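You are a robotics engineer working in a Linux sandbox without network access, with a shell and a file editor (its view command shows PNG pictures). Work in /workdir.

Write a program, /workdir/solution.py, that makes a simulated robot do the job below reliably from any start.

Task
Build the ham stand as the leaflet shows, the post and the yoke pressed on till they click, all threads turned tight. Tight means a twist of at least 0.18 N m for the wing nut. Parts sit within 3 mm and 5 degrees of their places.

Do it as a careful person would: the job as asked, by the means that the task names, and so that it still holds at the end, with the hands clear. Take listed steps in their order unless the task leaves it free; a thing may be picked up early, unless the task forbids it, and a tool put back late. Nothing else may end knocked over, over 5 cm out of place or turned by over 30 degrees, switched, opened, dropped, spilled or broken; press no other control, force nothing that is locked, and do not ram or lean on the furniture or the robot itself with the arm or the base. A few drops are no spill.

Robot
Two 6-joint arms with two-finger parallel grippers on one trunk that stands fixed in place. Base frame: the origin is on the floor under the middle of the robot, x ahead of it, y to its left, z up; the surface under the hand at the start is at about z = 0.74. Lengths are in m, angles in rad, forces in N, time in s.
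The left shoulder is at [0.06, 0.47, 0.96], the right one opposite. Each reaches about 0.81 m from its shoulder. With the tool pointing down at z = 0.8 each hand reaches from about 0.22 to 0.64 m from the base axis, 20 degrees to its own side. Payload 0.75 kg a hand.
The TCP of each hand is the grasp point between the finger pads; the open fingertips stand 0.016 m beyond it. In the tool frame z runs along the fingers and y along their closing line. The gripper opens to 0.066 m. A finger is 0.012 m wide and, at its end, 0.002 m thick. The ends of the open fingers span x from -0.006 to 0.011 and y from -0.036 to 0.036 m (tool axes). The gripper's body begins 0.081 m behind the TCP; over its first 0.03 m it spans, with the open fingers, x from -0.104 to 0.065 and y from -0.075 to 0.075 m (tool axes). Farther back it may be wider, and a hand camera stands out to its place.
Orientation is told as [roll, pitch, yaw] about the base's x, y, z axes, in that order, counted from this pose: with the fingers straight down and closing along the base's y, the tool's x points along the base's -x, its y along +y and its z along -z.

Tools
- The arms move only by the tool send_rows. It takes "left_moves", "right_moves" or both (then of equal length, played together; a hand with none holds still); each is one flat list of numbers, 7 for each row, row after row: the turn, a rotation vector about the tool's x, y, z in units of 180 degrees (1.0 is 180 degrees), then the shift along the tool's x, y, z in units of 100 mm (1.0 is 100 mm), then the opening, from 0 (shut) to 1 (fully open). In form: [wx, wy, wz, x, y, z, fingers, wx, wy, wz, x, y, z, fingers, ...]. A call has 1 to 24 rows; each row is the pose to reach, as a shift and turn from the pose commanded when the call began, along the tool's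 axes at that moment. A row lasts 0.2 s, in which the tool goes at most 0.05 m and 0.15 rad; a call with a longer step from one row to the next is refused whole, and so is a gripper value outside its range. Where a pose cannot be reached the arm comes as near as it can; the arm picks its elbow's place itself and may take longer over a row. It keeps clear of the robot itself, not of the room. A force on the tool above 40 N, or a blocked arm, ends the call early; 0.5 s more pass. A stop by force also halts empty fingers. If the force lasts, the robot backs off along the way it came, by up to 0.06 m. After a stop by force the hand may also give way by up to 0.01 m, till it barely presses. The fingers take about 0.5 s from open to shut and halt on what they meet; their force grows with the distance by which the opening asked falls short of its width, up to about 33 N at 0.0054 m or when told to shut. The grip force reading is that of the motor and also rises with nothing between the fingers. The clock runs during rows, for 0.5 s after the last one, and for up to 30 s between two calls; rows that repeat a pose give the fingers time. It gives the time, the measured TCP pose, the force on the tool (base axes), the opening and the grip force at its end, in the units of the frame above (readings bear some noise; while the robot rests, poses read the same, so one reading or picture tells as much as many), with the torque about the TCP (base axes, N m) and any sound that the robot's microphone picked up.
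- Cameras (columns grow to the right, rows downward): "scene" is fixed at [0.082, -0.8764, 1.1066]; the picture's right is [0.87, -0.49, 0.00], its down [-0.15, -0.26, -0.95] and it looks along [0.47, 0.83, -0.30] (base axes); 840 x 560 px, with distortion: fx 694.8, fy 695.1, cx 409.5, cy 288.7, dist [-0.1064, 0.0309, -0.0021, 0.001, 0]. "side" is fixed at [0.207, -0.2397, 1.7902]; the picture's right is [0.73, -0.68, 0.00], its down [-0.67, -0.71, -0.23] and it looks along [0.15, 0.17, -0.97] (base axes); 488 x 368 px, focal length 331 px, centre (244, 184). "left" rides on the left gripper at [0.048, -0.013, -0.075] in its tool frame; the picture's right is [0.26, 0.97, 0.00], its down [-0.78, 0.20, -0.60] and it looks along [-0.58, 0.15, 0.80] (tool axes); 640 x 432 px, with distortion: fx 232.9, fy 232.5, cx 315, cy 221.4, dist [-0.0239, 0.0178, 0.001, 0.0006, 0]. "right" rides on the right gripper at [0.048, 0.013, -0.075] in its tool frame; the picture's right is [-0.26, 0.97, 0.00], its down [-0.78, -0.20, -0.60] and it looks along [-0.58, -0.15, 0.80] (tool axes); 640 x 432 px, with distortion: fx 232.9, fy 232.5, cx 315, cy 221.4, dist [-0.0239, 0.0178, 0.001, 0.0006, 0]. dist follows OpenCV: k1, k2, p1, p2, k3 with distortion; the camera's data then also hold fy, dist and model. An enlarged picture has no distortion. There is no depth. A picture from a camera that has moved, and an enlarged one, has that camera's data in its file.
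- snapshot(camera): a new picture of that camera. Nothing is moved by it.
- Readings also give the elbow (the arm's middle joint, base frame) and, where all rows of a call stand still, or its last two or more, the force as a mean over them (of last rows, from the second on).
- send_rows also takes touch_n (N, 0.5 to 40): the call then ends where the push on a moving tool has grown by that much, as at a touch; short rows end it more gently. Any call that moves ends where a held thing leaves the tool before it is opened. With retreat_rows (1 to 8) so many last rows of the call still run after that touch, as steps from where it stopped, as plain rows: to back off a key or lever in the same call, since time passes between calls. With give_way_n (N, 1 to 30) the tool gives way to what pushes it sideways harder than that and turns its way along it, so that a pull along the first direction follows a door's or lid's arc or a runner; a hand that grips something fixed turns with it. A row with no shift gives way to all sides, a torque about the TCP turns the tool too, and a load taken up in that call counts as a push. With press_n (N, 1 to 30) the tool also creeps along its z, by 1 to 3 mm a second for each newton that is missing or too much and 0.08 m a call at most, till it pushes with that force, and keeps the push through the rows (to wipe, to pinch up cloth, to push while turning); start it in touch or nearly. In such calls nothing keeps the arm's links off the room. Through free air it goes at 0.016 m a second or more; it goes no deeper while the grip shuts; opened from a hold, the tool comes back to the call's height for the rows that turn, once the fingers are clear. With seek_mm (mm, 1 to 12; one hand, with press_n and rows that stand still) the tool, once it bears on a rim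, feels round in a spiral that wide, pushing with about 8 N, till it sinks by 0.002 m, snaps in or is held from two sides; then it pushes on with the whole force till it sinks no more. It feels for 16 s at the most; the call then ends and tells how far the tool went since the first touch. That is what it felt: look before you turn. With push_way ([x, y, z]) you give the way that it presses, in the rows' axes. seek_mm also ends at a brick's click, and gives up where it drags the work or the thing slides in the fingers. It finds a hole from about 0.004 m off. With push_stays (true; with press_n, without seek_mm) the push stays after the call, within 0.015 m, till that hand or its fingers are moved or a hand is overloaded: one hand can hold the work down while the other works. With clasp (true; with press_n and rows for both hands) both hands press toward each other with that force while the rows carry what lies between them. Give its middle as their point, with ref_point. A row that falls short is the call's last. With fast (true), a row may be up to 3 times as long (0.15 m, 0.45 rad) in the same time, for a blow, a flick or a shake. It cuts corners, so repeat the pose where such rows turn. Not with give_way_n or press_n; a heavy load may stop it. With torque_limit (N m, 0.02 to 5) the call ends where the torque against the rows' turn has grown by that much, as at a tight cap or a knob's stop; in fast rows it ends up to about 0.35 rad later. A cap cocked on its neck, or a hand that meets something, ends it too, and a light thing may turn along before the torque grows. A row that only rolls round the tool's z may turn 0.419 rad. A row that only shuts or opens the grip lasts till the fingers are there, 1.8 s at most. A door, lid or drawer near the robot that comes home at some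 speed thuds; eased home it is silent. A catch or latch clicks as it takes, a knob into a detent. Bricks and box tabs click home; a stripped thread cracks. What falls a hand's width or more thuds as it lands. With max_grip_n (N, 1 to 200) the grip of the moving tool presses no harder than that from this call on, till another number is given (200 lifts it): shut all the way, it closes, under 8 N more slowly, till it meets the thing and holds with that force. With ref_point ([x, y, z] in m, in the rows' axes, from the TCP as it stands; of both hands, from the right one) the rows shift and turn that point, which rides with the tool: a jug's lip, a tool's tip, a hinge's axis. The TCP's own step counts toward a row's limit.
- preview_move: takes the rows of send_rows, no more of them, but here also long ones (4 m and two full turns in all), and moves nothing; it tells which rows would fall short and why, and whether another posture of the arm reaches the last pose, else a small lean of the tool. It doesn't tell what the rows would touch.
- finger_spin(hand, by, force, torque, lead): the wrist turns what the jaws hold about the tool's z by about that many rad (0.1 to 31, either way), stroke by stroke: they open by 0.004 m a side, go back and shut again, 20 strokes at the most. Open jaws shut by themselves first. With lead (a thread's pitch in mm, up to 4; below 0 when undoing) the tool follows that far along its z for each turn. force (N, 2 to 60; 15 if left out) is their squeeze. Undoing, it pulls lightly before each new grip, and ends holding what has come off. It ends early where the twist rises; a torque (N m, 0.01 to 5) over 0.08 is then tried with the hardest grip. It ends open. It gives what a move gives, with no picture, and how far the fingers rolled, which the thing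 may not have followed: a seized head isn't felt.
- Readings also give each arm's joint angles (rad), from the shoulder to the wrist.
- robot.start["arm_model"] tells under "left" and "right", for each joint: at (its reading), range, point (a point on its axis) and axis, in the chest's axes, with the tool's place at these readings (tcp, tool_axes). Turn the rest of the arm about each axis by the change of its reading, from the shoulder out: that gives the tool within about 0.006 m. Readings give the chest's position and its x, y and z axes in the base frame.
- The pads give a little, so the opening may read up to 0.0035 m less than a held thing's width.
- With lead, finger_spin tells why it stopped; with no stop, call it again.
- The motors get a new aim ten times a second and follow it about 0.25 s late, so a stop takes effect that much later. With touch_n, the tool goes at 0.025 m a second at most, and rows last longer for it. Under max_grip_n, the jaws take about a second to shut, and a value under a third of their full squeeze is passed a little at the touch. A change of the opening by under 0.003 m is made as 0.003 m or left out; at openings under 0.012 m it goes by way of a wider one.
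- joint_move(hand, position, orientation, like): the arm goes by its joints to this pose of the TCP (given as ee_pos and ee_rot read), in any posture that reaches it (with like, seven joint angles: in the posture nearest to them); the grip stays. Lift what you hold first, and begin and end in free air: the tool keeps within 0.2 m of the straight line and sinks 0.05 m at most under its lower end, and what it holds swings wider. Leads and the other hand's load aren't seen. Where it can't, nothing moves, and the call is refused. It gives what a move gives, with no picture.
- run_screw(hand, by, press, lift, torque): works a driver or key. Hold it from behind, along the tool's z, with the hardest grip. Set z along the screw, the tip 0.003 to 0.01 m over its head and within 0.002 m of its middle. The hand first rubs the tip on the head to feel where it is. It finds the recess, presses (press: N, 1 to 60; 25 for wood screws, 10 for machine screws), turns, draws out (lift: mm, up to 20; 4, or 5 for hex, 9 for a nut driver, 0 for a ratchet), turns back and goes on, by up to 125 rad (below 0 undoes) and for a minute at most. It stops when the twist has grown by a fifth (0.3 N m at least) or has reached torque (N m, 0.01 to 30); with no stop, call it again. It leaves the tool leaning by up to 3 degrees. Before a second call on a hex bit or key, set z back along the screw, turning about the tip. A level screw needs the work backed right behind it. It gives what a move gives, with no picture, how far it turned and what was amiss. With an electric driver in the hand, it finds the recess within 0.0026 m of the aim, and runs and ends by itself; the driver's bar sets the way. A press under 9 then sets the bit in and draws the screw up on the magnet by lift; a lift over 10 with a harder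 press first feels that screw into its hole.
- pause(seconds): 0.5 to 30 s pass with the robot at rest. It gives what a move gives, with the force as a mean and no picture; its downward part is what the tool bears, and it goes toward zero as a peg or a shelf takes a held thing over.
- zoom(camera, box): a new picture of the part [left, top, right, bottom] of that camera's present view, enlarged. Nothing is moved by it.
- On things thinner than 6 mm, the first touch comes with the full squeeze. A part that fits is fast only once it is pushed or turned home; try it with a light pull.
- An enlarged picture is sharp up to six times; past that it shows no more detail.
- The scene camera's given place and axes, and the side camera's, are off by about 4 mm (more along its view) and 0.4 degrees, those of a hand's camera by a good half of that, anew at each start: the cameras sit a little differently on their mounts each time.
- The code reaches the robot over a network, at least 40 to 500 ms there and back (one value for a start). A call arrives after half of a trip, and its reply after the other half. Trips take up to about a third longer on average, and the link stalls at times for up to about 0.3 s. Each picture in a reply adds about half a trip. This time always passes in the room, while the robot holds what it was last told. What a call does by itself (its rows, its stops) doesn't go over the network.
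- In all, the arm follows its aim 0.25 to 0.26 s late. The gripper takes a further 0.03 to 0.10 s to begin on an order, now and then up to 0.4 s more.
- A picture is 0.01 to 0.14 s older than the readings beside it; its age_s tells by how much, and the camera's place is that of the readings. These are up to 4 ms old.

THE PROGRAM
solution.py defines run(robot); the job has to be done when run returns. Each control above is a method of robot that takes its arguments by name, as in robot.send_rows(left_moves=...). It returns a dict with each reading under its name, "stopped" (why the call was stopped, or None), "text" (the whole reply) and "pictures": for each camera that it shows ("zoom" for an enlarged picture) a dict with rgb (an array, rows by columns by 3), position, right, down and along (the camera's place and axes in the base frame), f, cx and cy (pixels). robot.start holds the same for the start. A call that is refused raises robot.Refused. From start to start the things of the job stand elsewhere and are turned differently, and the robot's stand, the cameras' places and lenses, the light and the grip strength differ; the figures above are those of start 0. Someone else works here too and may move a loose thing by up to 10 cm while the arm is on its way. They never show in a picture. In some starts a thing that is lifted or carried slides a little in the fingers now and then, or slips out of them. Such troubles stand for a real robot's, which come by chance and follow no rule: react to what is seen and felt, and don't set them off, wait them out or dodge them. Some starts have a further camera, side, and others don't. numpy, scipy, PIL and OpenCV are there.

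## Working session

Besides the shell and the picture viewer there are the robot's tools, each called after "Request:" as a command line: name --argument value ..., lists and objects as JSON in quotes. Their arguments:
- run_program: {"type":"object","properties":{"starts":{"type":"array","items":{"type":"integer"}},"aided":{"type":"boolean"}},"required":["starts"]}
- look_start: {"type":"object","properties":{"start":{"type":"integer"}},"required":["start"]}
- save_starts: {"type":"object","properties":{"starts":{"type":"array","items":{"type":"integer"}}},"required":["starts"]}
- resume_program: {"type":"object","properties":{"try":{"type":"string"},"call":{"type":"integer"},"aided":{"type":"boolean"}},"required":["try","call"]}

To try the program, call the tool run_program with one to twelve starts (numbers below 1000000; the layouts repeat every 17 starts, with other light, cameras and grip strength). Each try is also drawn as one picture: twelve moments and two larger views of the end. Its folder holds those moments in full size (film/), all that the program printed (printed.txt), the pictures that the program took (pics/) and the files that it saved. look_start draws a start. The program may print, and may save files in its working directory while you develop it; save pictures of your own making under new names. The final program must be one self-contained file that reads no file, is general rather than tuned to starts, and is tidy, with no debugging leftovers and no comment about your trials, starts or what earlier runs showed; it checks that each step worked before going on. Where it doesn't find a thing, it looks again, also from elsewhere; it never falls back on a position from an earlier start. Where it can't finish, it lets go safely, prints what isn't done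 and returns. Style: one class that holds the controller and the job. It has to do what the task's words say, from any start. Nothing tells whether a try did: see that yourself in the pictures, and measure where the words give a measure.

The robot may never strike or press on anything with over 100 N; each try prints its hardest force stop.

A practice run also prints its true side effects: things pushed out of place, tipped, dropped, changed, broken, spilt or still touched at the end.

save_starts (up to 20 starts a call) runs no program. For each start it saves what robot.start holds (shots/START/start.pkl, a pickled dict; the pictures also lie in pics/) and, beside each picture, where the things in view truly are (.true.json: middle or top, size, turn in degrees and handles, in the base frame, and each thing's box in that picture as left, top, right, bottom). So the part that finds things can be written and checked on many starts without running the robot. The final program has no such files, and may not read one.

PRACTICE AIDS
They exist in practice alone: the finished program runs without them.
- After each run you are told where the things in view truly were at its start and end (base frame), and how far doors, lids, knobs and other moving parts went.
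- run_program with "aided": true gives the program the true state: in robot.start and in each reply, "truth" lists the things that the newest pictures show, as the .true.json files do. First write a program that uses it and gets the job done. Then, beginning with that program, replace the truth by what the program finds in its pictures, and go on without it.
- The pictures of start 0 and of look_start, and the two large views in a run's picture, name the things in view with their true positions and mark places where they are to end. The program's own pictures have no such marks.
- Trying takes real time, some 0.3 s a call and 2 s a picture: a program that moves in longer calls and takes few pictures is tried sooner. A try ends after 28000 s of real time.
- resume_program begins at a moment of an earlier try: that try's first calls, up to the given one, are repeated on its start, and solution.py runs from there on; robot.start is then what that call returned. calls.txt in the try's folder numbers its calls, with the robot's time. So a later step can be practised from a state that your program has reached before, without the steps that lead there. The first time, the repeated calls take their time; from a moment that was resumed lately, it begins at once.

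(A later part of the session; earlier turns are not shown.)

```bash
cd /workdir; wc -l src/*.py; cat src/d_motion.py
```

```text
  473 src/a_geometry.py
  193 src/b_parts.py
  306 src/c_state.py
  130 src/d_motion.py
  265 src/e_plan.py
  312 src/f_handle.py
  181 src/g_job.py
 1860 total

    # ------------------------------------------------------------ moving

    def joints_at(self, arm, T):
        """The joint readings at which the tool truly is at T."""
        return joints_for(inv(self.pose(arm.parent)) @ T @ inv(arm.tool.T)) - arm.slip

    def lead(self, arm, q, way=0):
        """How far the command must lie ahead of joints that are to move a given way (-1, 0 or 1) to q."""
        torque = mechanics(q, self.load_of(arm))[1]
        return way * (STICTION + STICTION_UNDER_LOAD * abs(torque)) - SAG * torque

    def anchor(self, arm):
        """Makes the commanded pose known by commanding, in free air, the pose that the arm is in."""
        command = arm.q + self.lead(arm, arm.q)
        T = arm.shoulder @ tool_of(command)
        angles = Rotation.from_matrix((T @ DOWN)[:3, :3]).as_euler('xyz')
        self.note(self.robot.joint_move(hand=arm.name, position=T[:3, 3].tolist(), orientation=angles.tolist(),
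                                        like=list(self.reply[arm.name + '_joint angles'])))
        arm.command = command

    def send(self, tracks, **options):
        """Plays joint commands, given for each arm as rows of six angles and an opening.

        Gives why it stopped early, if it did; the commanded pose is then only roughly known until it is anchored.
        """
        dense = [[np.r_[arm.command, arm.opening]] for arm, _ in tracks]
        for goals in zip(*(rows for _, rows in tracks)):
            count = 1
            for rows, goal in zip(dense, goals):
                T = tool_of(np.linspace(rows[-1], goal, 7)[:, :6])
                steps = inv(T[:-1]) @ T[1:]
                turns = Rotation.from_matrix(steps[:, :3, :3]).magnitude()
                pace = 6 * max(norm(steps[:, :3, 3], axis=1).max() / 0.042, turns.max() / 0.125)
                count = max(count, int(pace / (3 if np.array_equal(rows[-1][:5], goal[:5]) else 1)) + 1)
            for rows, goal in zip(dense, goals):
                rows.extend(np.linspace(rows[-1], goal, count + 1)[1:])
        for first in range(1, len(dense[0]), 24):
            moves = {}
            for (arm, _), rows in zip(tracks, dense):
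                rows = np.array(rows[first:first + 24])
                steps = inv(tool_of(arm.command)) @ tool_of(rows[:, :6])
                turns = Rotation.from_matrix(steps[:, :3, :3]).as_rotvec() / np.pi
                moves[arm.name + '_moves'] = np.c_[turns, 10 * steps[:, :3, 3], rows[:, 6].clip(0, 1)].ravel().tolist()
                arm.command, arm.opening = rows[-1, :6], rows[-1, 6]
            if self.note(self.robot.send_rows(**moves, **options))['stopped']:
                for arm, _ in tracks:
                    arm.command = arm.q + self.lead(arm, arm.q)
                return self.reply['stopped']
        return None

    def follow(self, *paths, opening=None):
        """Leads arms through joint readings, ahead of sag and friction, and then relaxes them so they don't creep."""
        tracks = []
        for arm, path in paths:
            commands, q, way = [], arm.q, 0
            for goal in path:
                way = np.where(abs(goal - q) > 0.0004, np.sign(goal - q), way)
                commands += [] if commands else [q + self.lead(arm, q, way)]
                commands.append(goal + self.lead(arm, goal, way))
                q = goal
            commands += [commands[-1]] * 3 + [q + self.lead(arm, q)]
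            tracks.append((arm, np.c_[commands, np.full(len(commands), arm.opening if opening is None else opening)]))
        stopped = self.send(tracks)
        if stopped:
            raise RuntimeError(f'a move was stopped: {stopped}')

    def travel(self, arm, T, gap=None):
        """A move through free air that keeps clear of all things."""
        carried = apply(arm.held.T, PARTS[arm.held.name].skin) if arm.held else None
        path = self.way(arm, self.pose(arm.tool), T, gap or arm.gap, self.room(), carried)
        if path is None:
            raise RuntimeError(f'the {arm.name} arm finds no free way')
        self.follow((arm, path), opening=gap and gap / FULL_OPENING)

    def line(self, arm, T, step=0.015):
        here = self.pose(arm.tool)
        path = self.joints_at(arm, between(here, T, int(norm(offset(here, T)[:3]) / step) + 1))
        if np.isnan(path).any():
            raise RuntimeError(f'the {arm.name} arm falls short')
        return path

    def glide(self, arm, T, step=0.015):
        self.follow((arm, self.line(arm, T, step)))

    def trim(self, arm, T, point, tolerances):
        """A short, exact move of a point, if it is worth it. As each joint that moves adds scatter, big ones may stay."""
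        here, J = self.pose(arm.tool), mechanics(arm.q + arm.slip)[0]
        weigh = carry_over(shift(here[:3, 3]), point) / tolerances[:, None]
        J, error = weigh @ J, weigh @ offset(here, T)
        best, least = None, error @ error - 2
        for chosen in itertools.product((0, 1), repeat=3):
            A = J * (*chosen, 1, 1, 1)
            step = np.linalg.solve(A.T @ A + np.eye(6) / 0.1 ** 2, A.T @ error)
            cost = norm(error - A @ step) ** 2 + norm(A * SCATTER) ** 2 / 2
            if cost < least:
                best, least = step, cost
        if best is not None:
            count = int(norm(offset(here, T)[:3]) / 0.003) + 1
            self.follow((arm, np.linspace(arm.q, arm.q + best, count + 1)[1:]))
        return best is not None

    def push(self, arm, T, force, point, step=0.004):
        """Moves straight to a pose and bears down there at a point, by commanding past it as far as the joints yield."""
        path = self.line(arm, T, step)
        J = carry_over(shift(T[:3, 3]), point) @ mechanics(path[-1])[0]
        give = np.linspace(0, force, int(force / 5) + 2)[1:, None] * (J[:3].T @ -UP) / STIFFNESS
        way = np.sign(np.round((path[-1] - arm.q) / 0.002)).astype(int)
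        rows = [q + self.lead(arm, q, way) for q in path]
        rows += list(rows[-1] + give[[*range(len(give)), -1, -1]])
        if self.send([(arm, np.c_[rows, np.full(len(rows), arm.opening)])]):
            raise RuntimeError('a push was stopped')

    def press(self, arm, force, point):
        """Bears down at a point from where the arm has come to rest."""
        J = carry_over(shift(self.pose(arm.tool)[:3, 3]), point) @ mechanics(arm.q)[0]
        command = arm.q + self.lead(arm, arm.q) - force * (J[:3].T @ UP) / STIFFNESS
        if self.send([(arm, [np.r_[command, arm.opening]] * 3)]):
            raise RuntimeError('a push was stopped')

    def roll(self, arm, angle, gap, **options):
        """Sets the fingers and then turns the last joint alone to an angle."""
        opening = gap / FULL_OPENING
        return self.send([(arm, [np.r_[arm.command, opening], np.r_[arm.command[:5], angle, opening]])], **options)

    def relax(self, arm):
        self.send([(arm, [np.r_[arm.q + self.lead(arm, arm.q), arm.opening]] * 2)])

    def set_fingers(self, arm, gap):
        self.send([(arm, [np.r_[arm.command, gap / FULL_OPENING]] * 2)])
```

```bash
cd /workdir; cat src/f_handle.py
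```

```text
    # ------------------------------------------------------------ handling

    def station(self, arm, x, y, z, yaw, lean, roll):
        side = SIDES[arm.name]
        return shift((x, side * y, z)) @ turn(Z, -side * yaw) @ turn(Y, -lean) @ turn(X, side * roll) @ DOWN

    def retire(self, *arms):
        for arm in arms:
            T = self.station(arm, *AT_REST)
            if norm(offset(self.pose(arm.tool), T)[:3]) > 0.03:
                self.travel(arm, T, FULL_OPENING)

    def look(self, camera, *things, around=None):
        """Measures things in one picture, enlarged around some points or around the first thing."""
        view = self.take(camera, self.corners(things[0]) if around is None else around)
        return [self.measure(view, thing) for thing in things]

    def confirm(self, arm, thing, around=None, least=SEEN):
        """Measures a thing from the hand; one that doesn't show there counts as lost, unless it is on its seat."""
        scores = self.look(arm.camera, thing, *[self.board] * bool(thing.seat), around=around)
        if max(score or 0 for score in scores) < least:
            thing.found = False
            raise RuntimeError(f'the {thing.name} is not where it was')

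    def reach(self, thing, leg):
        """Brings the open fingers to a hold on a thing, steering by the hand's camera."""
        arm, hold = leg.arm, leg.hold
        least, thing.sought = SEEN if thing.sought or thing.seat else SURE, False

        def around():
            return apply(self.pose(thing) @ hold, box(*[(-60, 60)] * 3) * MM) if thing is self.board else None

        self.retire(*(other for other in self.arms if other is not arm and not other.leg))
        for _ in range(2):
            target = self.pose(thing) @ hold
            self.travel(arm, backed(target, APPROACH), leg.opening)
            self.confirm(arm, thing, around(), least)
            if norm(offset(target, self.pose(thing) @ hold) / spread(15, 12)) < 1:
                break
        arm.leg = leg
        self.glide(arm, backed(self.pose(thing) @ hold, 0.02))
        self.confirm(arm, thing, around())
        self.glide(arm, backed(self.pose(thing) @ hold, 0.001), 0.005)
        for _ in range(2):
            self.look(arm.camera, thing, around=around())
            target = self.pose(thing) @ hold
            if not self.trim(arm, target, target[:3, 3], COARSE):
                break

    def grip(self, arm):
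        self.set_fingers(arm, 0)
        return abs(arm.gap - arm.leg.width) < 5 * MM

    def let_go(self, arm):
        self.relax(arm)
        self.set_fingers(arm, arm.leg.opening)
        arm.held = None
        self.refresh(arm)

    def back_off(self, arm):
        arm.leg = None
        self.glide(arm, backed(self.pose(arm.tool), APPROACH))

    def pick(self, thing, leg):
        """Takes a part and lifts it."""
        arm = leg.arm
        if arm.held is thing:
            return
        self.reach(thing, leg)
        if not self.grip(arm):
            thing.doubts[leg.index] += 2
            self.loosen(thing, 3 * ON_SUPPORT)
            raise RuntimeError(f'the fingers missed the {thing.name}')
        tool = self.pose(arm.tool)
        error = offset(np.eye(4), inv(tool) @ self.pose(thing) @ leg.hold) * [1, 0, 1, 0, 1, 0]
        self.put(thing, arm.tool, tool @ nudge(np.eye(4), error) @ inv(leg.hold), IN_HAND, 1)
        arm.held = thing
        self.glide(arm, raised(tool, LIFT))
        self.check_hold(arm)

    def check_hold(self, arm):
        if arm.gap < arm.leg.width - 5 * MM:
            raise RuntimeError(f'the {arm.held.name} slipped out')
        if (self.look(arm.camera, arm.held)[0] or 0) < SEEN:
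            self.loosen(arm.held, 8 * IN_HAND)
            self.look(arm.camera, arm.held)

    def set_down(self, thing, leg):
        """Puts the held part down on the table or on the board."""
        arm = leg.arm
        support = self.board if apply(leg.goal, thing.model.corners)[:, 2].min() > TABLE + 0.012 else None
        self.travel(arm, raised(leg.goal, LIFT) @ inv(thing.T))
        self.check_hold(arm)
        view = self.take(arm.camera)
        for other in self.things:
            if other.found and not other.fast and other is not thing:
                self.measure(view, other)
        self.glide(arm, raised(leg.goal, 0.008) @ inv(thing.T))
        self.glide(arm, raised(leg.goal, -0.003) @ inv(thing.T), 0.003)
        error = offset(leg.goal, self.pose(thing)) * [1, 1, 0, 0, 0, 1]
        self.let_go(arm)
        self.put(thing, support, nudge(leg.goal, error), ON_SUPPORT, 3)
        self.back_off(arm)
        self.confirm(arm, thing)
        thing.sought = True

    def off_seat(self, thing, goal):
        """How a part lies off its goal, in the board's axes."""
        return offset(goal, inv(self.pose(self.board)) @ self.pose(thing))

    def study(self, arm, seat):
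        """Measures the held part against what it goes on."""
        place = apply(self.pose(self.board) @ seat.T, box(*[(-55, 55)] * 2, (-10, 20)) * MM)
        self.look(arm.camera, arm.held, self.board, around=np.r_[self.corners(arm.held), place])

    def over(self, arm, goal, height, aside=0):
        """The pose of the tool that has the held part at some height over its goal."""
        return self.pose(self.board) @ shift(height * UP + aside) @ goal @ inv(arm.held.T)

    def aim(self, arm, goal, height, aside=0):
        T, part = self.over(arm, goal, height, aside), arm.held
        return self.trim(arm, T, apply(T @ part.T, part.model.corners[:, 2].min() * UP), FINE)

    def bear_down(self, arm, goal, height, force):
        T = self.over(arm, goal, height)
        self.push(arm, T, force, (T @ arm.held.T)[:3, 3])

    def height_over(self, arm, seat, goal):
        self.study(arm, seat)
        return self.off_seat(arm.held, goal)[Z]

    def peck(self, arm, seat, goal, aside):
        """Lowers the held part a little, and tells whether it has begun to go on."""
        for reach in (0.006, 0.009):
            self.aim(arm, goal, seat.depth - reach, aside)
            sunk = seat.depth - self.height_over(arm, seat, goal)
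            if not 0.001 < sunk < 0.003:
                break
        return sunk > 0.003

    def start_thread(self, arm, seat, goal, aside):
        """Turns the held nut on its stud under a light push, and tells whether it then withstands a light pull."""
        self.aim(arm, goal, seat.depth - 0.004, aside)
        if self.height_over(arm, seat, goal) > seat.depth - 0.0003:
            self.bear_down(arm, goal, seat.depth - 0.002, 2)
        if self.roll(arm, STROKE + 1, 0):
            raise RuntimeError('the nut jams')
        self.glide(arm, raised(self.pose(arm.tool), 0.004))
        if self.height_over(arm, seat, goal) < seat.depth + 0.0005:
            return True
        self.roll(arm, -STROKE, 0)
        return False

    def engage(self, arm, seat, goal):
        """Brings the held part over its seat and tries, a little aside if need be, until it has begun to go on."""
        self.travel(arm, self.over(arm, goal, seat.depth + LIFT, seat.sideways))
        self.check_hold(arm)
        self.confirm(arm, self.board)
        self.study(arm, seat)
        self.glide(arm, self.over(arm, goal, seat.depth + 0.006, seat.sideways), 0.008)
        if seat.sideways.any():
            self.study(arm, seat)
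            self.glide(arm, self.over(arm, goal, seat.depth + 0.005, 0.05 * seat.sideways), 0.005)
        for attempt in range(6):
            aside = min(attempt // 2, 1) * 0.0012 * np.array([np.cos(2.4 * attempt), np.sin(2.4 * attempt), 0])
            for _ in range(2):
                self.study(arm, seat)
                if not self.aim(arm, goal, seat.depth + 0.003, aside):
                    break
            if (self.start_thread if seat.fastening == 'thread' else self.peck)(arm, seat, goal, aside):
                return
            self.aim(arm, goal, seat.depth + 0.004)
        raise RuntimeError(f'the {arm.held.name} does not go on')

    def sink(self, arm, seat, goal):
        """Pushes the held part right down, or at least down to where it has to click."""
        for force in (3, 10, 16):
            self.bear_down(arm, goal, 0, force)
            self.relax(arm)
            height = self.height_over(arm, seat, goal)
            if self.clicked if seat.fastening else height < 0.0015:
                return
        if height > (0.005 if seat.fastening else 0.0025):
            raise RuntimeError(f'the {arm.held.name} sticks on the way')

    def insert(self, thing, leg):
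        """Puts the held part on its seat and lets go."""
        arm, seat, goal = leg.arm, leg.seat, inv(self.pose(self.board)) @ leg.goal
        self.clicked = False
        if seat.fastening == 'thread':
            self.engage(arm, seat, goal @ turn(Z, self.joints_at(arm, leg.goal @ leg.hold)[5] + STROKE))
        else:
            self.engage(arm, seat, goal)
            self.sink(arm, seat, goal)
        T = self.pose(thing)
        self.let_go(arm)
        thing.seat = seat
        self.put(thing, self.board, T, ANY_WAY, 1)
        self.back_off(arm)
        if seat.fastening == 'thread':
            self.centre(thing, seat.depth - 0.0018)
        elif self.clicked or not seat.fastening:
            self.settle(thing, arm.camera)

    def centre(self, thing, height):
        """Notes that a part is on its seat, at some height; only one that can swivel keeps its heading."""
        seat, turned = thing.seat, heading(thing.T)
        turned = turned if seat.play[5] > np.radians(1) else np.pi * round(turned / np.pi)
        self.put(thing, self.board, self.pose(self.board) @ raised(seat.T, height) @ turn(Z, turned), seat.play, 1)

    def check_seat(self, thing, camera):
        """Makes sure that a part is at its place; one that is not has to be put on again."""
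        self.set_fast(thing, False)
        score = self.look(camera, self.board, thing, around=self.corners(thing))[1] or 0
        if score < SEEN and not self.find_on_seat(camera, thing):
            thing.found = False
            raise RuntimeError(f'the {thing.name} does not show at its place')
        errors = np.array([self.off_seat(thing, thing.seat.T @ S) for S in PARTS[thing.name].symmetries])
        errors[:, 5] *= thing.name not in ('ring', 'nut')
        if abs(errors / spread(2.5, 3.5)).max(1).min() > 1:
            thing.seat = thing.seat if thing.seat.fastening else None
            raise RuntimeError(f'the {thing.name} sits askew')
        self.set_fast(thing, True)

    def set_fast(self, thing, fast):
        thing.fast = fast
        self.assembly = joined([(self.board.model, UPRIGHT)] + [(part.model, part.T) for part in self.things if part.fast])

    def settle(self, thing, camera):
        """Notes that a part is home, on the strength of its click or else of a look."""
        self.centre(thing, 0)
        if self.clicked and thing.seat.fastening == 'click':
            self.set_fast(thing, True)
        else:
            self.check_seat(thing, camera)

    def press_home(self, thing):
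        """Presses on a part's top with the shut fingers, harder and harder, until it clicks."""
        leg = self.fastening_hold(thing, 0.0)
        arm, self.clicked = leg.arm, False
        self.reach(thing, leg)
        tip = apply(self.pose(arm.tool), FINGER_END * MM)
        self.push(arm, raised(self.pose(thing) @ leg.hold, -0.003), 3, tip)
        for force in (14, 20, 26, 30, 33, 33):
            if not self.clicked:
                self.press(arm, force, tip)
        self.relax(arm)
        self.back_off(arm)
        self.settle(thing, arm.camera if self.clicked else self.camera_on(thing))

    def twist(self, arm):
        return self.reply[arm.name + '_ft_torque'][Z]

    def tighten(self, nut):
        """Runs a nut down by half turns of its hub; when it gets hard to turn, goes on in small steps till it is tight."""
        leg = self.fastening_hold(nut, CLEAR_OF_WINGS)
        arm, friction = leg.arm, []
        self.reach(nut, leg)
        for _ in range(18):
            before, tight = arm.q[5], False
            stopped = self.roll(arm, STROKE, 0, torque_limit=0.15)
            if not stopped:
                friction.append(self.twist(arm))
            while stopped and not tight and arm.command[5] < STROKE + 1 and arm.gap > 0.01:
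                self.roll(arm, arm.command[5] + 0.025, 0)
                tight = self.twist(arm) > TIGHT + np.median(friction or [0.2])
            turned, after = (arm.q[5] - before) * (arm.gap > 0.01), arm.q[5]
            nut.T = nut.T @ turn(Z, -turned)
            self.centre(nut, max(0, self.off_seat(nut, nut.seat.T)[Z] - PITCH * turned / (2 * np.pi)))
            if stopped:
                self.set_fingers(arm, CLEAR_OF_WINGS)
                self.anchor(arm)
            if tight and self.off_seat(nut, nut.seat.T)[Z] < 0.002:
                self.back_off(arm)
                self.find_on_seat(arm.camera, nut)
                self.settle(nut, arm.camera)
                return
            self.roll(arm, after - np.pi, CLEAR_OF_WINGS)
            around = apply(self.pose(nut), box(*[(-50, 50)] * 3) * MM)
            if (self.look(arm.camera, self.board, nut, around=around)[1] or 0) < SURE:
                if not self.find_on_seat(arm.camera, nut):
                    nut.found = False
                    raise RuntimeError('the nut does not show on its stud')
            T = min(self.pose(nut) @ nut.seat.holds, key=lambda T: abs(self.joints_at(arm, T)[5] + STROKE))
            if abs(self.joints_at(arm, T)[5] - arm.q[5]) > 0.3:
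                self.roll(arm, self.joints_at(arm, T)[5], CLEAR_OF_WINGS)
            self.trim(arm, T, T[:3, 3], spread((1.2, 1.2, 1.5), (2, 2, 10)))
        raise RuntimeError('the nut does not get tight')

    def slide(self, path):
        """Slides the board along a path by those of its handles that are within reach."""
        handles = [handle for handle in self.handles_for(path, self.room(self.board)) if handle.cost < np.inf]
        for handle in handles:
            self.reach(self.board, handle)
        for handle in handles:
            if not self.grip(handle.arm):
                raise RuntimeError('the fingers missed the board')
        start = self.pose(self.board)
        moves = between(start, path[-1], int(norm((path[-1] - start)[:3, 3]) / 0.008) + 3) @ inv(start)
        tools = [self.pose(handle.arm.tool) for handle in handles]
        try:
            self.follow(*((handle.arm, self.joints_at(handle.arm, moves @ T)) for handle, T in zip(handles, tools)))
        finally:
            handle, T = max(zip(handles, tools), key=lambda pair: pair[0].arm.gap)
            moved = self.pose(handle.arm.tool) @ inv(T) @ start
            self.put(self.board, None, nudge(start, offset(start, moved) * [1, 1, 0, 0, 0, 1]), ON_SUPPORT, 4)
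        for handle in handles:
            self.let_go(handle.arm)
        for handle in handles:
            self.back_off(handle.arm)
            self.confirm(handle.arm, self.board)
```

```bash
cd /workdir; cat src/g_job.py
```

```text
    # ------------------------------------------------------------ the job

    def survey(self):
        """Looks the table over with both hands."""
        for arm in self.arms:
            self.anchor(arm)
        self.follow(*((arm, [self.joints_at(arm, self.station(arm, *AT_REST))]) for arm in self.arms))
        self.search(self.take(self.cameras['scene']), self.board)
        for arm in self.arms:
            for view in VIEWS:
                self.follow((arm, [self.joints_at(arm, self.station(arm, *view))]))
                if view is VIEWS[0]:
                    self.measure_fingers(arm)
                self.review(arm.camera)
            self.retire(arm)
        self.review(self.cameras['scene'])

    def viewpoints(self, place):
        """Leads the free hands to one viewpoint after another, beginning with those that look at a place."""
        views = [(arm, self.station(arm, *view)) for arm in self.arms if not arm.held for view in VIEWS + MORE_VIEWS]
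        for arm, T in sorted(views, key=lambda view: norm(apply(view[1], (-0.03, 0, 0.28))[:2] - place[:2])):
            if self.crowding(arm, T[None], FULL_OPENING, self.room(), 0.01)[0] < np.inf:
                self.retire(*(other for other in self.arms if other is not arm and not other.held))
                self.travel(arm, T, FULL_OPENING)
                yield arm.camera

    def find(self, thing):
        """Looks for a lost thing from where the nearer hand is, and then from elsewhere."""
        place, thing.sought = self.pose(thing)[:3, 3], True
        nearer = min(self.arms, key=lambda arm: norm(self.pose(arm.tool)[:3, 3] - place))
        first = self.cameras['scene'] if thing is self.board or nearer.held else nearer.camera
        for camera in itertools.chain([first], self.viewpoints(place), [self.cameras['scene']]):
            self.review(camera)
            if thing.found:
                return
        raise RuntimeError(f'the {thing.name} is nowhere to be seen')

    def carry(self, thing, plan):
        """Takes the leg that a plan gives for a part. If another part is in the way, that one is moved instead."""
        leg, place = plan(self.room(thing)), apply(self.pose(thing), thing.model.centre)
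        if not leg and self.holder(thing):
            leg = self.to_free_place(thing, self.room(thing), NOWHERE)
        for other in sorted(self.loose_parts(), key=lambda other: norm(self.pose(other)[:3, 3] - place)):
            hope = not leg and other is not thing and not self.holder(thing) and plan(self.room(thing, other))
            if hope:
                needed = footprint(self.corners(thing), apply(hope.goal, thing.model.corners))
                leg = self.to_free_place(other, self.room(other), grown(needed, 0.04))
        if not leg:
            raise RuntimeError(f'there is no way to move the {thing.name}')
        self.pick(leg.thing, leg)
        (self.insert if leg.seat else self.set_down)(leg.thing, leg)

    def park(self, thing, area=NOWHERE, planned=()):
        self.carry(thing, lambda room: self.to_free_place(thing, room, area, planned))

    def bring_board_near(self):
        """Takes one step towards having the board within easy reach. Tells whether any was needed."""
        sweep = stage = self.work_place()
        if not sweep:
            return False
        pin, wall = (handle.cost < np.inf for handle in self.handles_for(sweep.path))
        if not (pin and wall):
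            stage = self.sweep(sweep.path[0] @ shift((0.06 if pin else -0.06, 0, 0)), self.room())
        in_way = self.held_parts() + stage.in_way
        if in_way:
            self.park(in_way[0], sweep.area | stage.area)
        else:
            self.slide(stage.path)
        return True

    def fetch_early(self):
        """Moves a part that the post would cut off from the hands. Tells whether there was one."""
        seats = self.open_seats()
        for thing in self.loose_parts():
            last = max(k for k, seat in enumerate(seats) if seat.kind == thing.name)
            if last and not self.to_seat(thing, seats[last], self.room(*self.loose_parts(), planned=seats[:last])):
                self.park(thing, planned=seats[:last])
                return True
        return False

    def mount(self, seat):
        """Takes one leg of a part's way to its seat."""
        fitting = [thing for thing in self.loose_parts() if thing.name == seat.kind]
        thing = max(fitting, key=lambda thing: bool(self.holder(thing)))
        self.carry(thing, lambda room: self.to_seat(thing, seat, room))

    def secure(self, thing):
        """Finishes the step of a part that has been put on."""
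        if thing.seat.fastening == 'click':
            self.press_home(thing)
        elif thing.seat.fastening == 'thread':
            self.tighten(thing)
        else:
            self.check_seat(thing, self.camera_on(thing))

    def camera_on(self, thing):
        return next(self.viewpoints(self.pose(thing)[:3, 3]), self.cameras['scene'])

    def inspect(self):
        """Looks whether the parts that merely sit in their places still do, and takes the hands away."""
        for thing in self.things:
            if thing.name in ('cradle', 'brace'):
                self.check_seat(thing, self.camera_on(thing))
        self.retire(*self.arms)

    def recover(self):
        """Gets the hands back into free air after a mishap."""
        for arm in self.arms:
            self.anchor(arm)
            if arm.held and arm.gap < arm.leg.width - 5 * MM:
                self.put(arm.held, None, self.pose(arm.held), ON_SUPPORT, 1)
                arm.held.found, arm.held = False, None
            if arm.held:
                arm.held.doubts[arm.leg.index] += 2
                self.glide(arm, raised(self.pose(arm.tool), LIFT))
            elif arm.leg:
                self.let_go(arm)
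                self.back_off(arm)

    def held_parts(self):
        return [arm.held for arm in self.arms if arm.held]

    def loose_parts(self):
        return [thing for thing in self.things[1:] if not thing.seat]

    def open_seats(self):
        return [seat for seat in SEATS if not any(thing.seat is seat and thing.fast for thing in self.things)]

    def step(self):
        """Does the next thing that is to be done. Tells whether the job is finished."""
        missing = [thing for thing in self.things if not thing.found]
        unsettled = [thing for thing in self.things if thing.seat and not thing.fast]
        seats, held = self.open_seats(), self.held_parts()
        if missing:
            self.find(missing[0])
        elif held and (unsettled or held[0].name != seats[0].kind):
            self.park(held[0])
        elif unsettled:
            self.secure(unsettled[0])
        elif not seats:
            self.inspect()
            return True
        elif not (seats == SEATS and self.bring_board_near() or seats[0].kind == 'post' and not held and self.fetch_early()):
            self.mount(seats[0])
        return False

    def give_up(self):
        """Puts down what is held and takes the hands away, as far as that still works."""
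        steps = [self.recover, *(lambda arm=arm: arm.held and self.park(arm.held) for arm in self.arms),
                 lambda: self.retire(*self.arms)]
        for step in steps:
            try:
                step()
            except (RuntimeError, self.robot.Refused) as trouble:
                print('While stopping:', trouble)
        print('Not done:', ', '.join(seat.kind for seat in self.open_seats()) or 'the last check')

    def work(self):
        """Goes on step by step; each part may meet with a few mishaps."""
        self.survey()
        mishaps, shaken = [], False
        for _ in range(120):
            try:
                if shaken:
                    self.recover()
                shaken = False
                if self.step():
                    print('The ham stand is built.')
                    return
            except (RuntimeError, self.robot.Refused) as trouble:
                print('Mishap:', trouble)
                mishaps.append(len(self.open_seats()))
                shaken = True
                if mishaps.count(mishaps[-1]) > PATIENCE:
                    break
        self.give_up()


def run(robot):
    HamStand(robot).work()
```

```bash
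cd /workdir; cat src/c_state.py
```

```text
# ---------------------------------------------------------------- the controller

SEEN, PROVEN, SURE = 0.42, 0.55, 0.7
FINEST = 0.33 * MM
APPROACH, LIFT = 0.055, 0.03
RISES = (0.04, 0.09, 0.14, 0.2, 0.27)
SLANTS = [(0, 0), (0.15, 0), (0.35, 0), (0.2, 0.2), (0.2, -0.2), (0.02, 0.15), (0.02, -0.15)]
PATIENCE = 7
WANDER = np.array([1.5, 1.5, 2, 3, 3, 3]) * 1e-3
ON_SUPPORT = spread((1, 1, 0.001), (0.001, 0.001, 1.5))
IN_HAND = spread((1, 0.2, 1), (0.6, 2, 0.6))
ANY_WAY = spread(1, 2)
COARSE, FINE = spread((1.5, 1.5, 1), 2), spread((0.5, 0.5, 1), 0.8)

# Poses of the left hand, mirrored for the right: place, turn towards the middle, lean ahead and lean aside.
AT_REST = (0.3, 0.42, 1.03, 0, 0, 0)
VIEWS = [(0.27, 0.36, 1.04, 0, 0.2, 0), (0.27, 0.1, 1.04, 0.2, 0.2, 0), (0.45, 0.1, 1.03, 0.2, 0.25, 0),
         (0.48, 0.38, 1.03, 0, 0.25, 0)]
MORE_VIEWS = [(0.27, 0.23, 1.06, 0, 0.3, 0), (0.38, 0.22, 1.06, 0, 0.2, 0), (0.28, 0.0, 1.04, 0.4, 0.3, 0),
              (0.5, 0.24, 1.05, 0, 0.35, 0), (0.36, 0.5, 1.05, 0, 0.2, 0), (0.52, 0.46, 1.02, 1.3, 0.3, 0)]


class HamStand:
    """The robot's picture of the scene, its moves and the job."""

    def __init__(self, robot):
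        self.robot, self.reply, self.clicked = robot, robot.start, False
        self.nodes, self.P, self.cameras = [], np.zeros((0, 0)), {}
        self.arms = [self.add_arm(name) for name in SIDES]
        for name in ('side', 'scene'):
            if name in robot.start['pictures']:
                self.add_camera(name, None, spread((3, 3, 6), 0.35))
        self.things = [self.add_thing(kind) for kind in [*SHAPES, 'nut']]
        self.board = self.things[0]
        self.assembly = self.board.model
        self.unknown = np.ones(VOXELS.shape[:3], bool)

    # ------------------------------------------------------------ a tree of frames under one Kalman filter

    def add_node(self, name, parent, T, deviations, **more):
        first = len(self.P)
        self.P = np.pad(self.P, (0, len(deviations)))
        self.P[first:, first:] = np.diag(np.square(deviations))
        node = Bag(name=name, parent=parent, T=T, at=slice(first, len(self.P)), basis=np.eye(6), errors=None, **more)
        self.nodes.append(node)
        return node

    def add_arm(self, name):
        """An arm's errors are, for each joint, an offset, a sag under torque and a part that wanders with posture."""
        shoulder = shift(np.add(self.robot.start['chest position'], (0.06, 0.47 * SIDES[name], 0)))
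        base = self.add_node(name + ' shoulder', None, shoulder, spread(2, 0.3))
        deviations = np.r_[np.radians([1.2, 1.2, 1.2, 3.5, 1.2, 3.5]), np.radians([0, 0.15, 0.3, 0.4, 0.4, 0]), WANDER]
        arm = self.add_node(name, base, np.eye(4), deviations, shoulder=shoulder, held=None, leg=None, command=None,
                            opening=1.0, gap=self.robot.start[name + '_finger_gap'])
        arm.errors, arm.q = np.zeros(18), self.joints_in(self.robot.start, arm)
        arm.tool = self.add_node(name + ' tool', arm, np.eye(4), spread(1.5, 0.5))
        self.refresh(arm)
        arm.camera = self.add_camera(name, arm, spread(2.2, 0.25))
        return arm

    def add_camera(self, name, arm, deviations):
        lens = view_of(self.robot.start['pictures'][name])
        T = inv(arm.shoulder @ tool_of(arm.q)) @ lens.T if arm else lens.T
        self.cameras[name] = self.add_node(name, arm.tool if arm else None, T, deviations, lens=lens, arm=arm)
        return self.cameras[name]

    def add_thing(self, kind):
        return self.add_node(kind, None, np.eye(4), ANY_WAY, model=edge_model(*SHAPES[kind]), found=False, seat=None,
                             fast=False, sought=False, slack=ON_SUPPORT, doubts=np.zeros((2, 1000)))

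    @staticmethod
    def joints_in(reply, arm):
        mirror = -SIDES[arm.name]
        return np.delete(reply[arm.name + '_joint angles'], 2) * [mirror, 1, 1, mirror, 1, mirror]

    @staticmethod
    def load_of(arm):
        return PARTS[arm.held.name].mass if arm.held else 0.0

    def refresh(self, arm):
        torque = mechanics(arm.q, self.load_of(arm))[1]
        weights = np.c_[np.eye(6), np.diag(torque), np.eye(6)]
        arm.slip = weights @ arm.errors
        arm.T = tool_of(arm.q + arm.slip)
        arm.basis = np.kron(np.eye(2), arm.T[:3, :3].T) @ mechanics(arm.q + arm.slip)[0] @ weights

    def sense(self, arm, q):
        """Takes in new joint readings; the wandering errors are the less certain the farther the joints went."""
        moved = abs(q - arm.q)
        kept, wander = np.exp(-moved.sum() / 1.5), np.arange(arm.at.stop - 6, arm.at.stop)
        arm.errors[12:] *= kept
        self.P[wander] *= kept
        self.P[:, wander] *= kept
        self.P[wander, wander] += (1 - kept ** 2) * WANDER ** 2 + 0.2 * np.minimum(moved, 0.0015) ** 2
        arm.q = q
        self.refresh(arm)

    def note(self, reply):
        self.reply = reply
        self.clicked |= any(sound in str(reply.get('heard')) for sound in ('snap', 'click'))
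        for arm in self.arms:
            arm.gap = reply[arm.name + '_finger_gap']
            self.sense(arm, self.joints_in(reply, arm))
        return reply

    def pose(self, node):
        return self.pose(node.parent) @ node.T if node.parent else node.T

    def sensitivity(self, node, viewer, point):
        """How a point of a node moves, as another node sees it, with the filter's state."""
        A = np.zeros((6, len(self.P)))
        for link, sign in ((node, 1), (viewer, -1)):
            while link:
                A[:, link.at] += sign * carry_over(self.pose(link), point) @ link.basis
                link = link.parent
        return A

    def update(self, A, fit):
        """Takes in a fit; as the filter is linear, no single one may shrink the uncertainty more than tenfold."""
        PA = self.P @ A.T
        gain = PA @ inv(np.eye(6) + 1.01 * fit.information @ A @ PA)
        change = gain @ fit.pull
        self.P -= gain @ fit.information @ PA.T
        self.P = (self.P + self.P.T) / 2
        for node in self.nodes:
            if node.errors is None:
                node.T = node.T @ nudge(np.eye(4), change[node.at])
            else:
                node.errors += change[node.at]
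                self.refresh(node)

    def loosen(self, thing, deviations):
        """Grants that a thing may have moved about its middle; the deviations are in the axes of what bears it."""
        A = inv(carry_over(thing.T, apply(thing.T, thing.model.centre))) * deviations
        self.P[thing.at, thing.at] += A @ A.T

    def put(self, thing, parent, T, slack, amount):
        """Notes that a thing now is at T, on the table, on another thing or in a hand, and which ways it can move."""
        thing.parent, thing.T = parent, inv(self.pose(parent)) @ T if parent else T
        thing.found, thing.slack = True, slack
        self.P[thing.at], self.P[:, thing.at] = 0, 0
        self.loosen(thing, amount * slack + spread(0.1, 0.1))

    # ------------------------------------------------------------ looking

    def take(self, camera, points=None):
        """A whole picture, or an enlarged one around some points."""
        if points is None:
            picture = self.robot.snapshot(camera=camera.name)['pictures'][camera.name]
        else:
            lens = camera.lens
            lens.T = self.pose(camera)
            pixels, depth = project(lens, points)
            pixels, least = pixels.clip(0, lens.size), max(1 / 6, lens.f * FINEST / max(np.median(depth), 0.05))
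            size = lens.size * min(1, max(least, *(np.ptp(pixels, axis=0) * 1.15 + 24) / lens.size))
            corner = np.clip((pixels.min(0) + pixels.max(0) - size) / 2, 0, lens.size - size)
            part = [int(v) for v in (*corner, *(corner + size))]
            picture = self.robot.zoom(camera=camera.name, box=part)['pictures']['zoom']
        view = view_of(picture)
        view.camera, view.T = camera, self.pose(camera)
        return view

    def corners(self, *things):
        return np.concatenate([apply(self.pose(thing), thing.model.corners) for thing in things])

    def screens(self, view, but=None):
        """What may stand in the way of a view, each as body, pose and margin."""
        screens = [(thing.model, self.pose(thing), (0.8 if self.holder(thing) else -0.3) * MM) for thing in self.things
                   if thing.found and thing is not but and not (thing.fast and but is self.board)]
        for arm in self.arms:
            T, own = self.pose(arm.tool), view.camera is arm.camera
            screens.append((body_of(finger_solids(arm.gap)), T, (0.8 if own else 4) * MM))
            if not own:
                forearm = self.pose(arm.parent) @ joint_frames(arm.q + arm.slip)[2]
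                screens += [(PALM_BODY, T, 8 * MM), (FOREARM_BODY, forearm, 10 * MM)]
        return screens

    def measure(self, view, thing):
        """Fits a thing where it is expected, or else near by. Gives the score, or None if it is out of sight.

        The board is fitted together with all that is mounted on it, and never to the edges of a held part.
        """
        T, screens = self.pose(thing), self.screens(view, thing)
        model = self.assembly if thing is self.board else thing.model
        held = view.camera.arm and view.camera.arm.held
        view.covered = None
        if held and held is not thing:
            view.covered = cv2.dilate(silhouette(view, held.model, self.pose(held)), np.ones((5, 5)))
        A = self.sensitivity(thing, view.camera, T[:3, 3])
        covariance = A @ self.P @ A.T + np.diag(spread(0.05, 0.05) ** 2)
        fit = fit_edges(view, model, T, covariance, screens)
        if fit and fit.score < SURE:
            axes = (T @ inv(thing.T))[:3, :3]
            moves = carry_over(frame(apply(T, thing.model.centre), axes), T[:3, 3]) * 5 * thing.slack
            moved = fit_edges(view, model, T, covariance + moves @ moves.T, screens)
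            if moved and moved.score > max(SEEN + 0.05, fit.score + 0.08) and moved.count > 0.7 * fit.count:
                self.loosen(thing, 5 * thing.slack)
                fit = moved
        if fit and fit.score > SEEN:
            self.update(A, fit)
            view.T = self.pose(view.camera)
        return fit.score if fit and (fit.score > SEEN or fit.count > 40) else None

    def measure_fingers(self, arm):
        """Finds how the camera sits on the hand from the outline of the open fingers."""
        blades = edge_model(finger_solids(arm.gap)[::3])
        blades.crease[:] = False
        for _ in range(2):
            view = self.take(arm.camera, apply(self.pose(arm.tool), box((-8, 25), (-45, 45), (-20, 20)) * MM))
            T = self.pose(arm.tool)
            A = self.sensitivity(arm.tool, arm.camera, T[:3, 3])
            fit = fit_edges(view, blades, T, A @ self.P @ A.T, [])
            if fit and fit.score > SEEN:
                self.update(A, fit)

    def blobs_like(self, view, thing):
        """Unexplained patches of a thing's colour and size, each with the best resting poses for its outline."""
        view.colours = view.colours or colours_of(view)
        known, hands = np.ones(view.size[::-1], bool), np.zeros(view.size[::-1], bool)
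        for body, T, margin in self.screens(view, thing):
            if body is not self.board.model:
                covered = cv2.dilate(silhouette(view, body, T), np.ones((5, 5))) > 0
                known, hands = known & ~covered, hands | covered & (margin > 0)
        part, board = PARTS[thing.name], np.zeros_like(known)
        if self.board.found and thing is not self.board:
            board = cv2.dilate(silhouette(view, self.board.model, self.pose(self.board)), np.ones((3, 3))) > 0
        mask = known & view.colours[part.colour] & ~(board & (part.colour == 'wood'))
        count, labels, stats, centres = cv2.connectedComponentsWithStats(
            cv2.morphologyEx(np.uint8(mask), cv2.MORPH_OPEN, np.ones((3, 3))))
        blobs, clear = [], np.pad((view.colours['table'] | board) & known | ~known & ~hands, 6)
        for k in range(1, count):
            blob = labels == k
            level = BOARD_TOP if board[blob].mean() > 0.7 else TABLE
            place = point_at(view, centres[k], level + 0.012)
            share = stats[k, cv2.CC_STAT_AREA] * (project(view, place)[1] / view.f / MM) ** 2 / part.area
            if 0.2 < place[0] < 0.8 and abs(place[1]) < 0.62 and 0.2 < share < 3:
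                away = cv2.distanceTransform(np.pad(np.uint8(~blob), 6, constant_values=1), cv2.DIST_L2, 3)
                if clear[(away > 2) & (away < 6)].mean() > (0.4 if thing is self.board else 0.7):
                    rests = [(raised(T, level), period) for T, period in part.rests + part.stands]
                    blobs.append(outline_matches(view, thing.model, rests, place, blob, known))
        return sorted((matches for matches in blobs if matches[0][0] > 0.6), key=lambda matches: -matches[0][0])

    def search(self, view, thing):
        """Seeks a missing thing in a whole picture and checks the likely places in enlarged ones."""
        for matches in self.blobs_like(view, thing)[:3]:
            guesses = []
            for rating, T in matches:
                if rating > matches[0][0] - 0.2 and all(norm(offset(T, other)[3:]) > 0.3 for other in guesses):
                    guesses.append(T)
            near = self.take(view.camera, apply(guesses[0], thing.model.corners))
            fits = [(self.try_guess(near, thing, T), T) for T in guesses[:8]]
            fit, T = max(fits, key=lambda pair: pair[0].score if pair[0] else 0)
            if fit and fit.score > PROVEN:
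                on_board = apply(T, thing.model.corners)[:, 2].min() > TABLE + 0.012
                thing.seat = None
                self.put(thing, self.board if on_board else None, T, ON_SUPPORT, 20)
                self.update(self.sensitivity(thing, view.camera, T[:3, 3]), fit)
                view.T = near.T = self.pose(view.camera)
                self.measure(near, thing)
                return True
        return bool(thing.seat) and self.find_on_seat(view.camera, thing)

    def find_on_seat(self, camera, thing):
        """Seeks a part where it was put on; on a pin or a stud it may have turned by any angle."""
        T, play = self.pose(thing), thing.seat.play
        view = self.take(camera, self.corners(thing))
        fits = [self.try_guess(view, thing, T @ R) for R in ALL_ROUND[:12 if play[5] > np.radians(1) else 1]]
        fit = max(fits, key=lambda fit: fit.score if fit else 0)
        if not fit or fit.score < PROVEN:
            return False
        self.put(thing, self.board, T @ turn(Z, heading(fit.T) - heading(T)), play, 3)
        thing.found = (self.measure(view, thing) or 0) > SEEN
        return thing.found

    def try_guess(self, view, thing, T):
        """Fits a thing from a resting pose whose outline roughly agrees with the picture."""
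        screens = self.screens(view, thing)
        points = edge_points(view, thing.model, T, screens, 5)
        if len(points.J) < 10:
            return None
        A = self.sensitivity(None, view.camera, T[:3, 3])
        J = points.J[:, :6] * (points.depth / view.f / (0.05 * thing.model.radius + 2.5 * MM))[:, None]
        prior = inv(A @ self.P @ A.T + np.diag((20 * ON_SUPPORT + spread(0.3, 0.2)) ** 2)) + J.T @ J / len(J)
        return fit_edges(view, thing.model, T, inv(prior), screens)

    def review(self, camera):
        """Takes a whole picture: checks the known things, seeks the missing ones and notes where the table is free."""
        view = self.take(camera)
        for thing in self.things:
            if thing.found and not thing.seat and not self.holder(thing):
                score = self.measure(view, thing)
                thing.found = score is None or not camera.arm or score > (PROVEN if thing is self.board else SEEN)
            if not thing.found and (self.board.found or thing is self.board):
                self.search(view, thing)
        view.T = self.pose(camera)
        pixels, depth = project(view, VOXELS)
        inside = in_picture(view, pixels, depth)
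        pixels = tuple(np.rint(pixels[inside]).astype(int).T[::-1])
        free = (view.colours or colours_of(view))['table'][pixels]
        for thing in self.things:
            if thing.found and camera.arm and not self.holder(thing):
                beside = grown(footprint(self.corners(thing)), 0.04)[cells_of(VOXELS[inside])]
                free |= cv2.dilate(silhouette(view, thing.model, self.pose(thing)), np.ones((5, 5)))[pixels] & beside > 0
        self.unknown[inside] &= ~free
```

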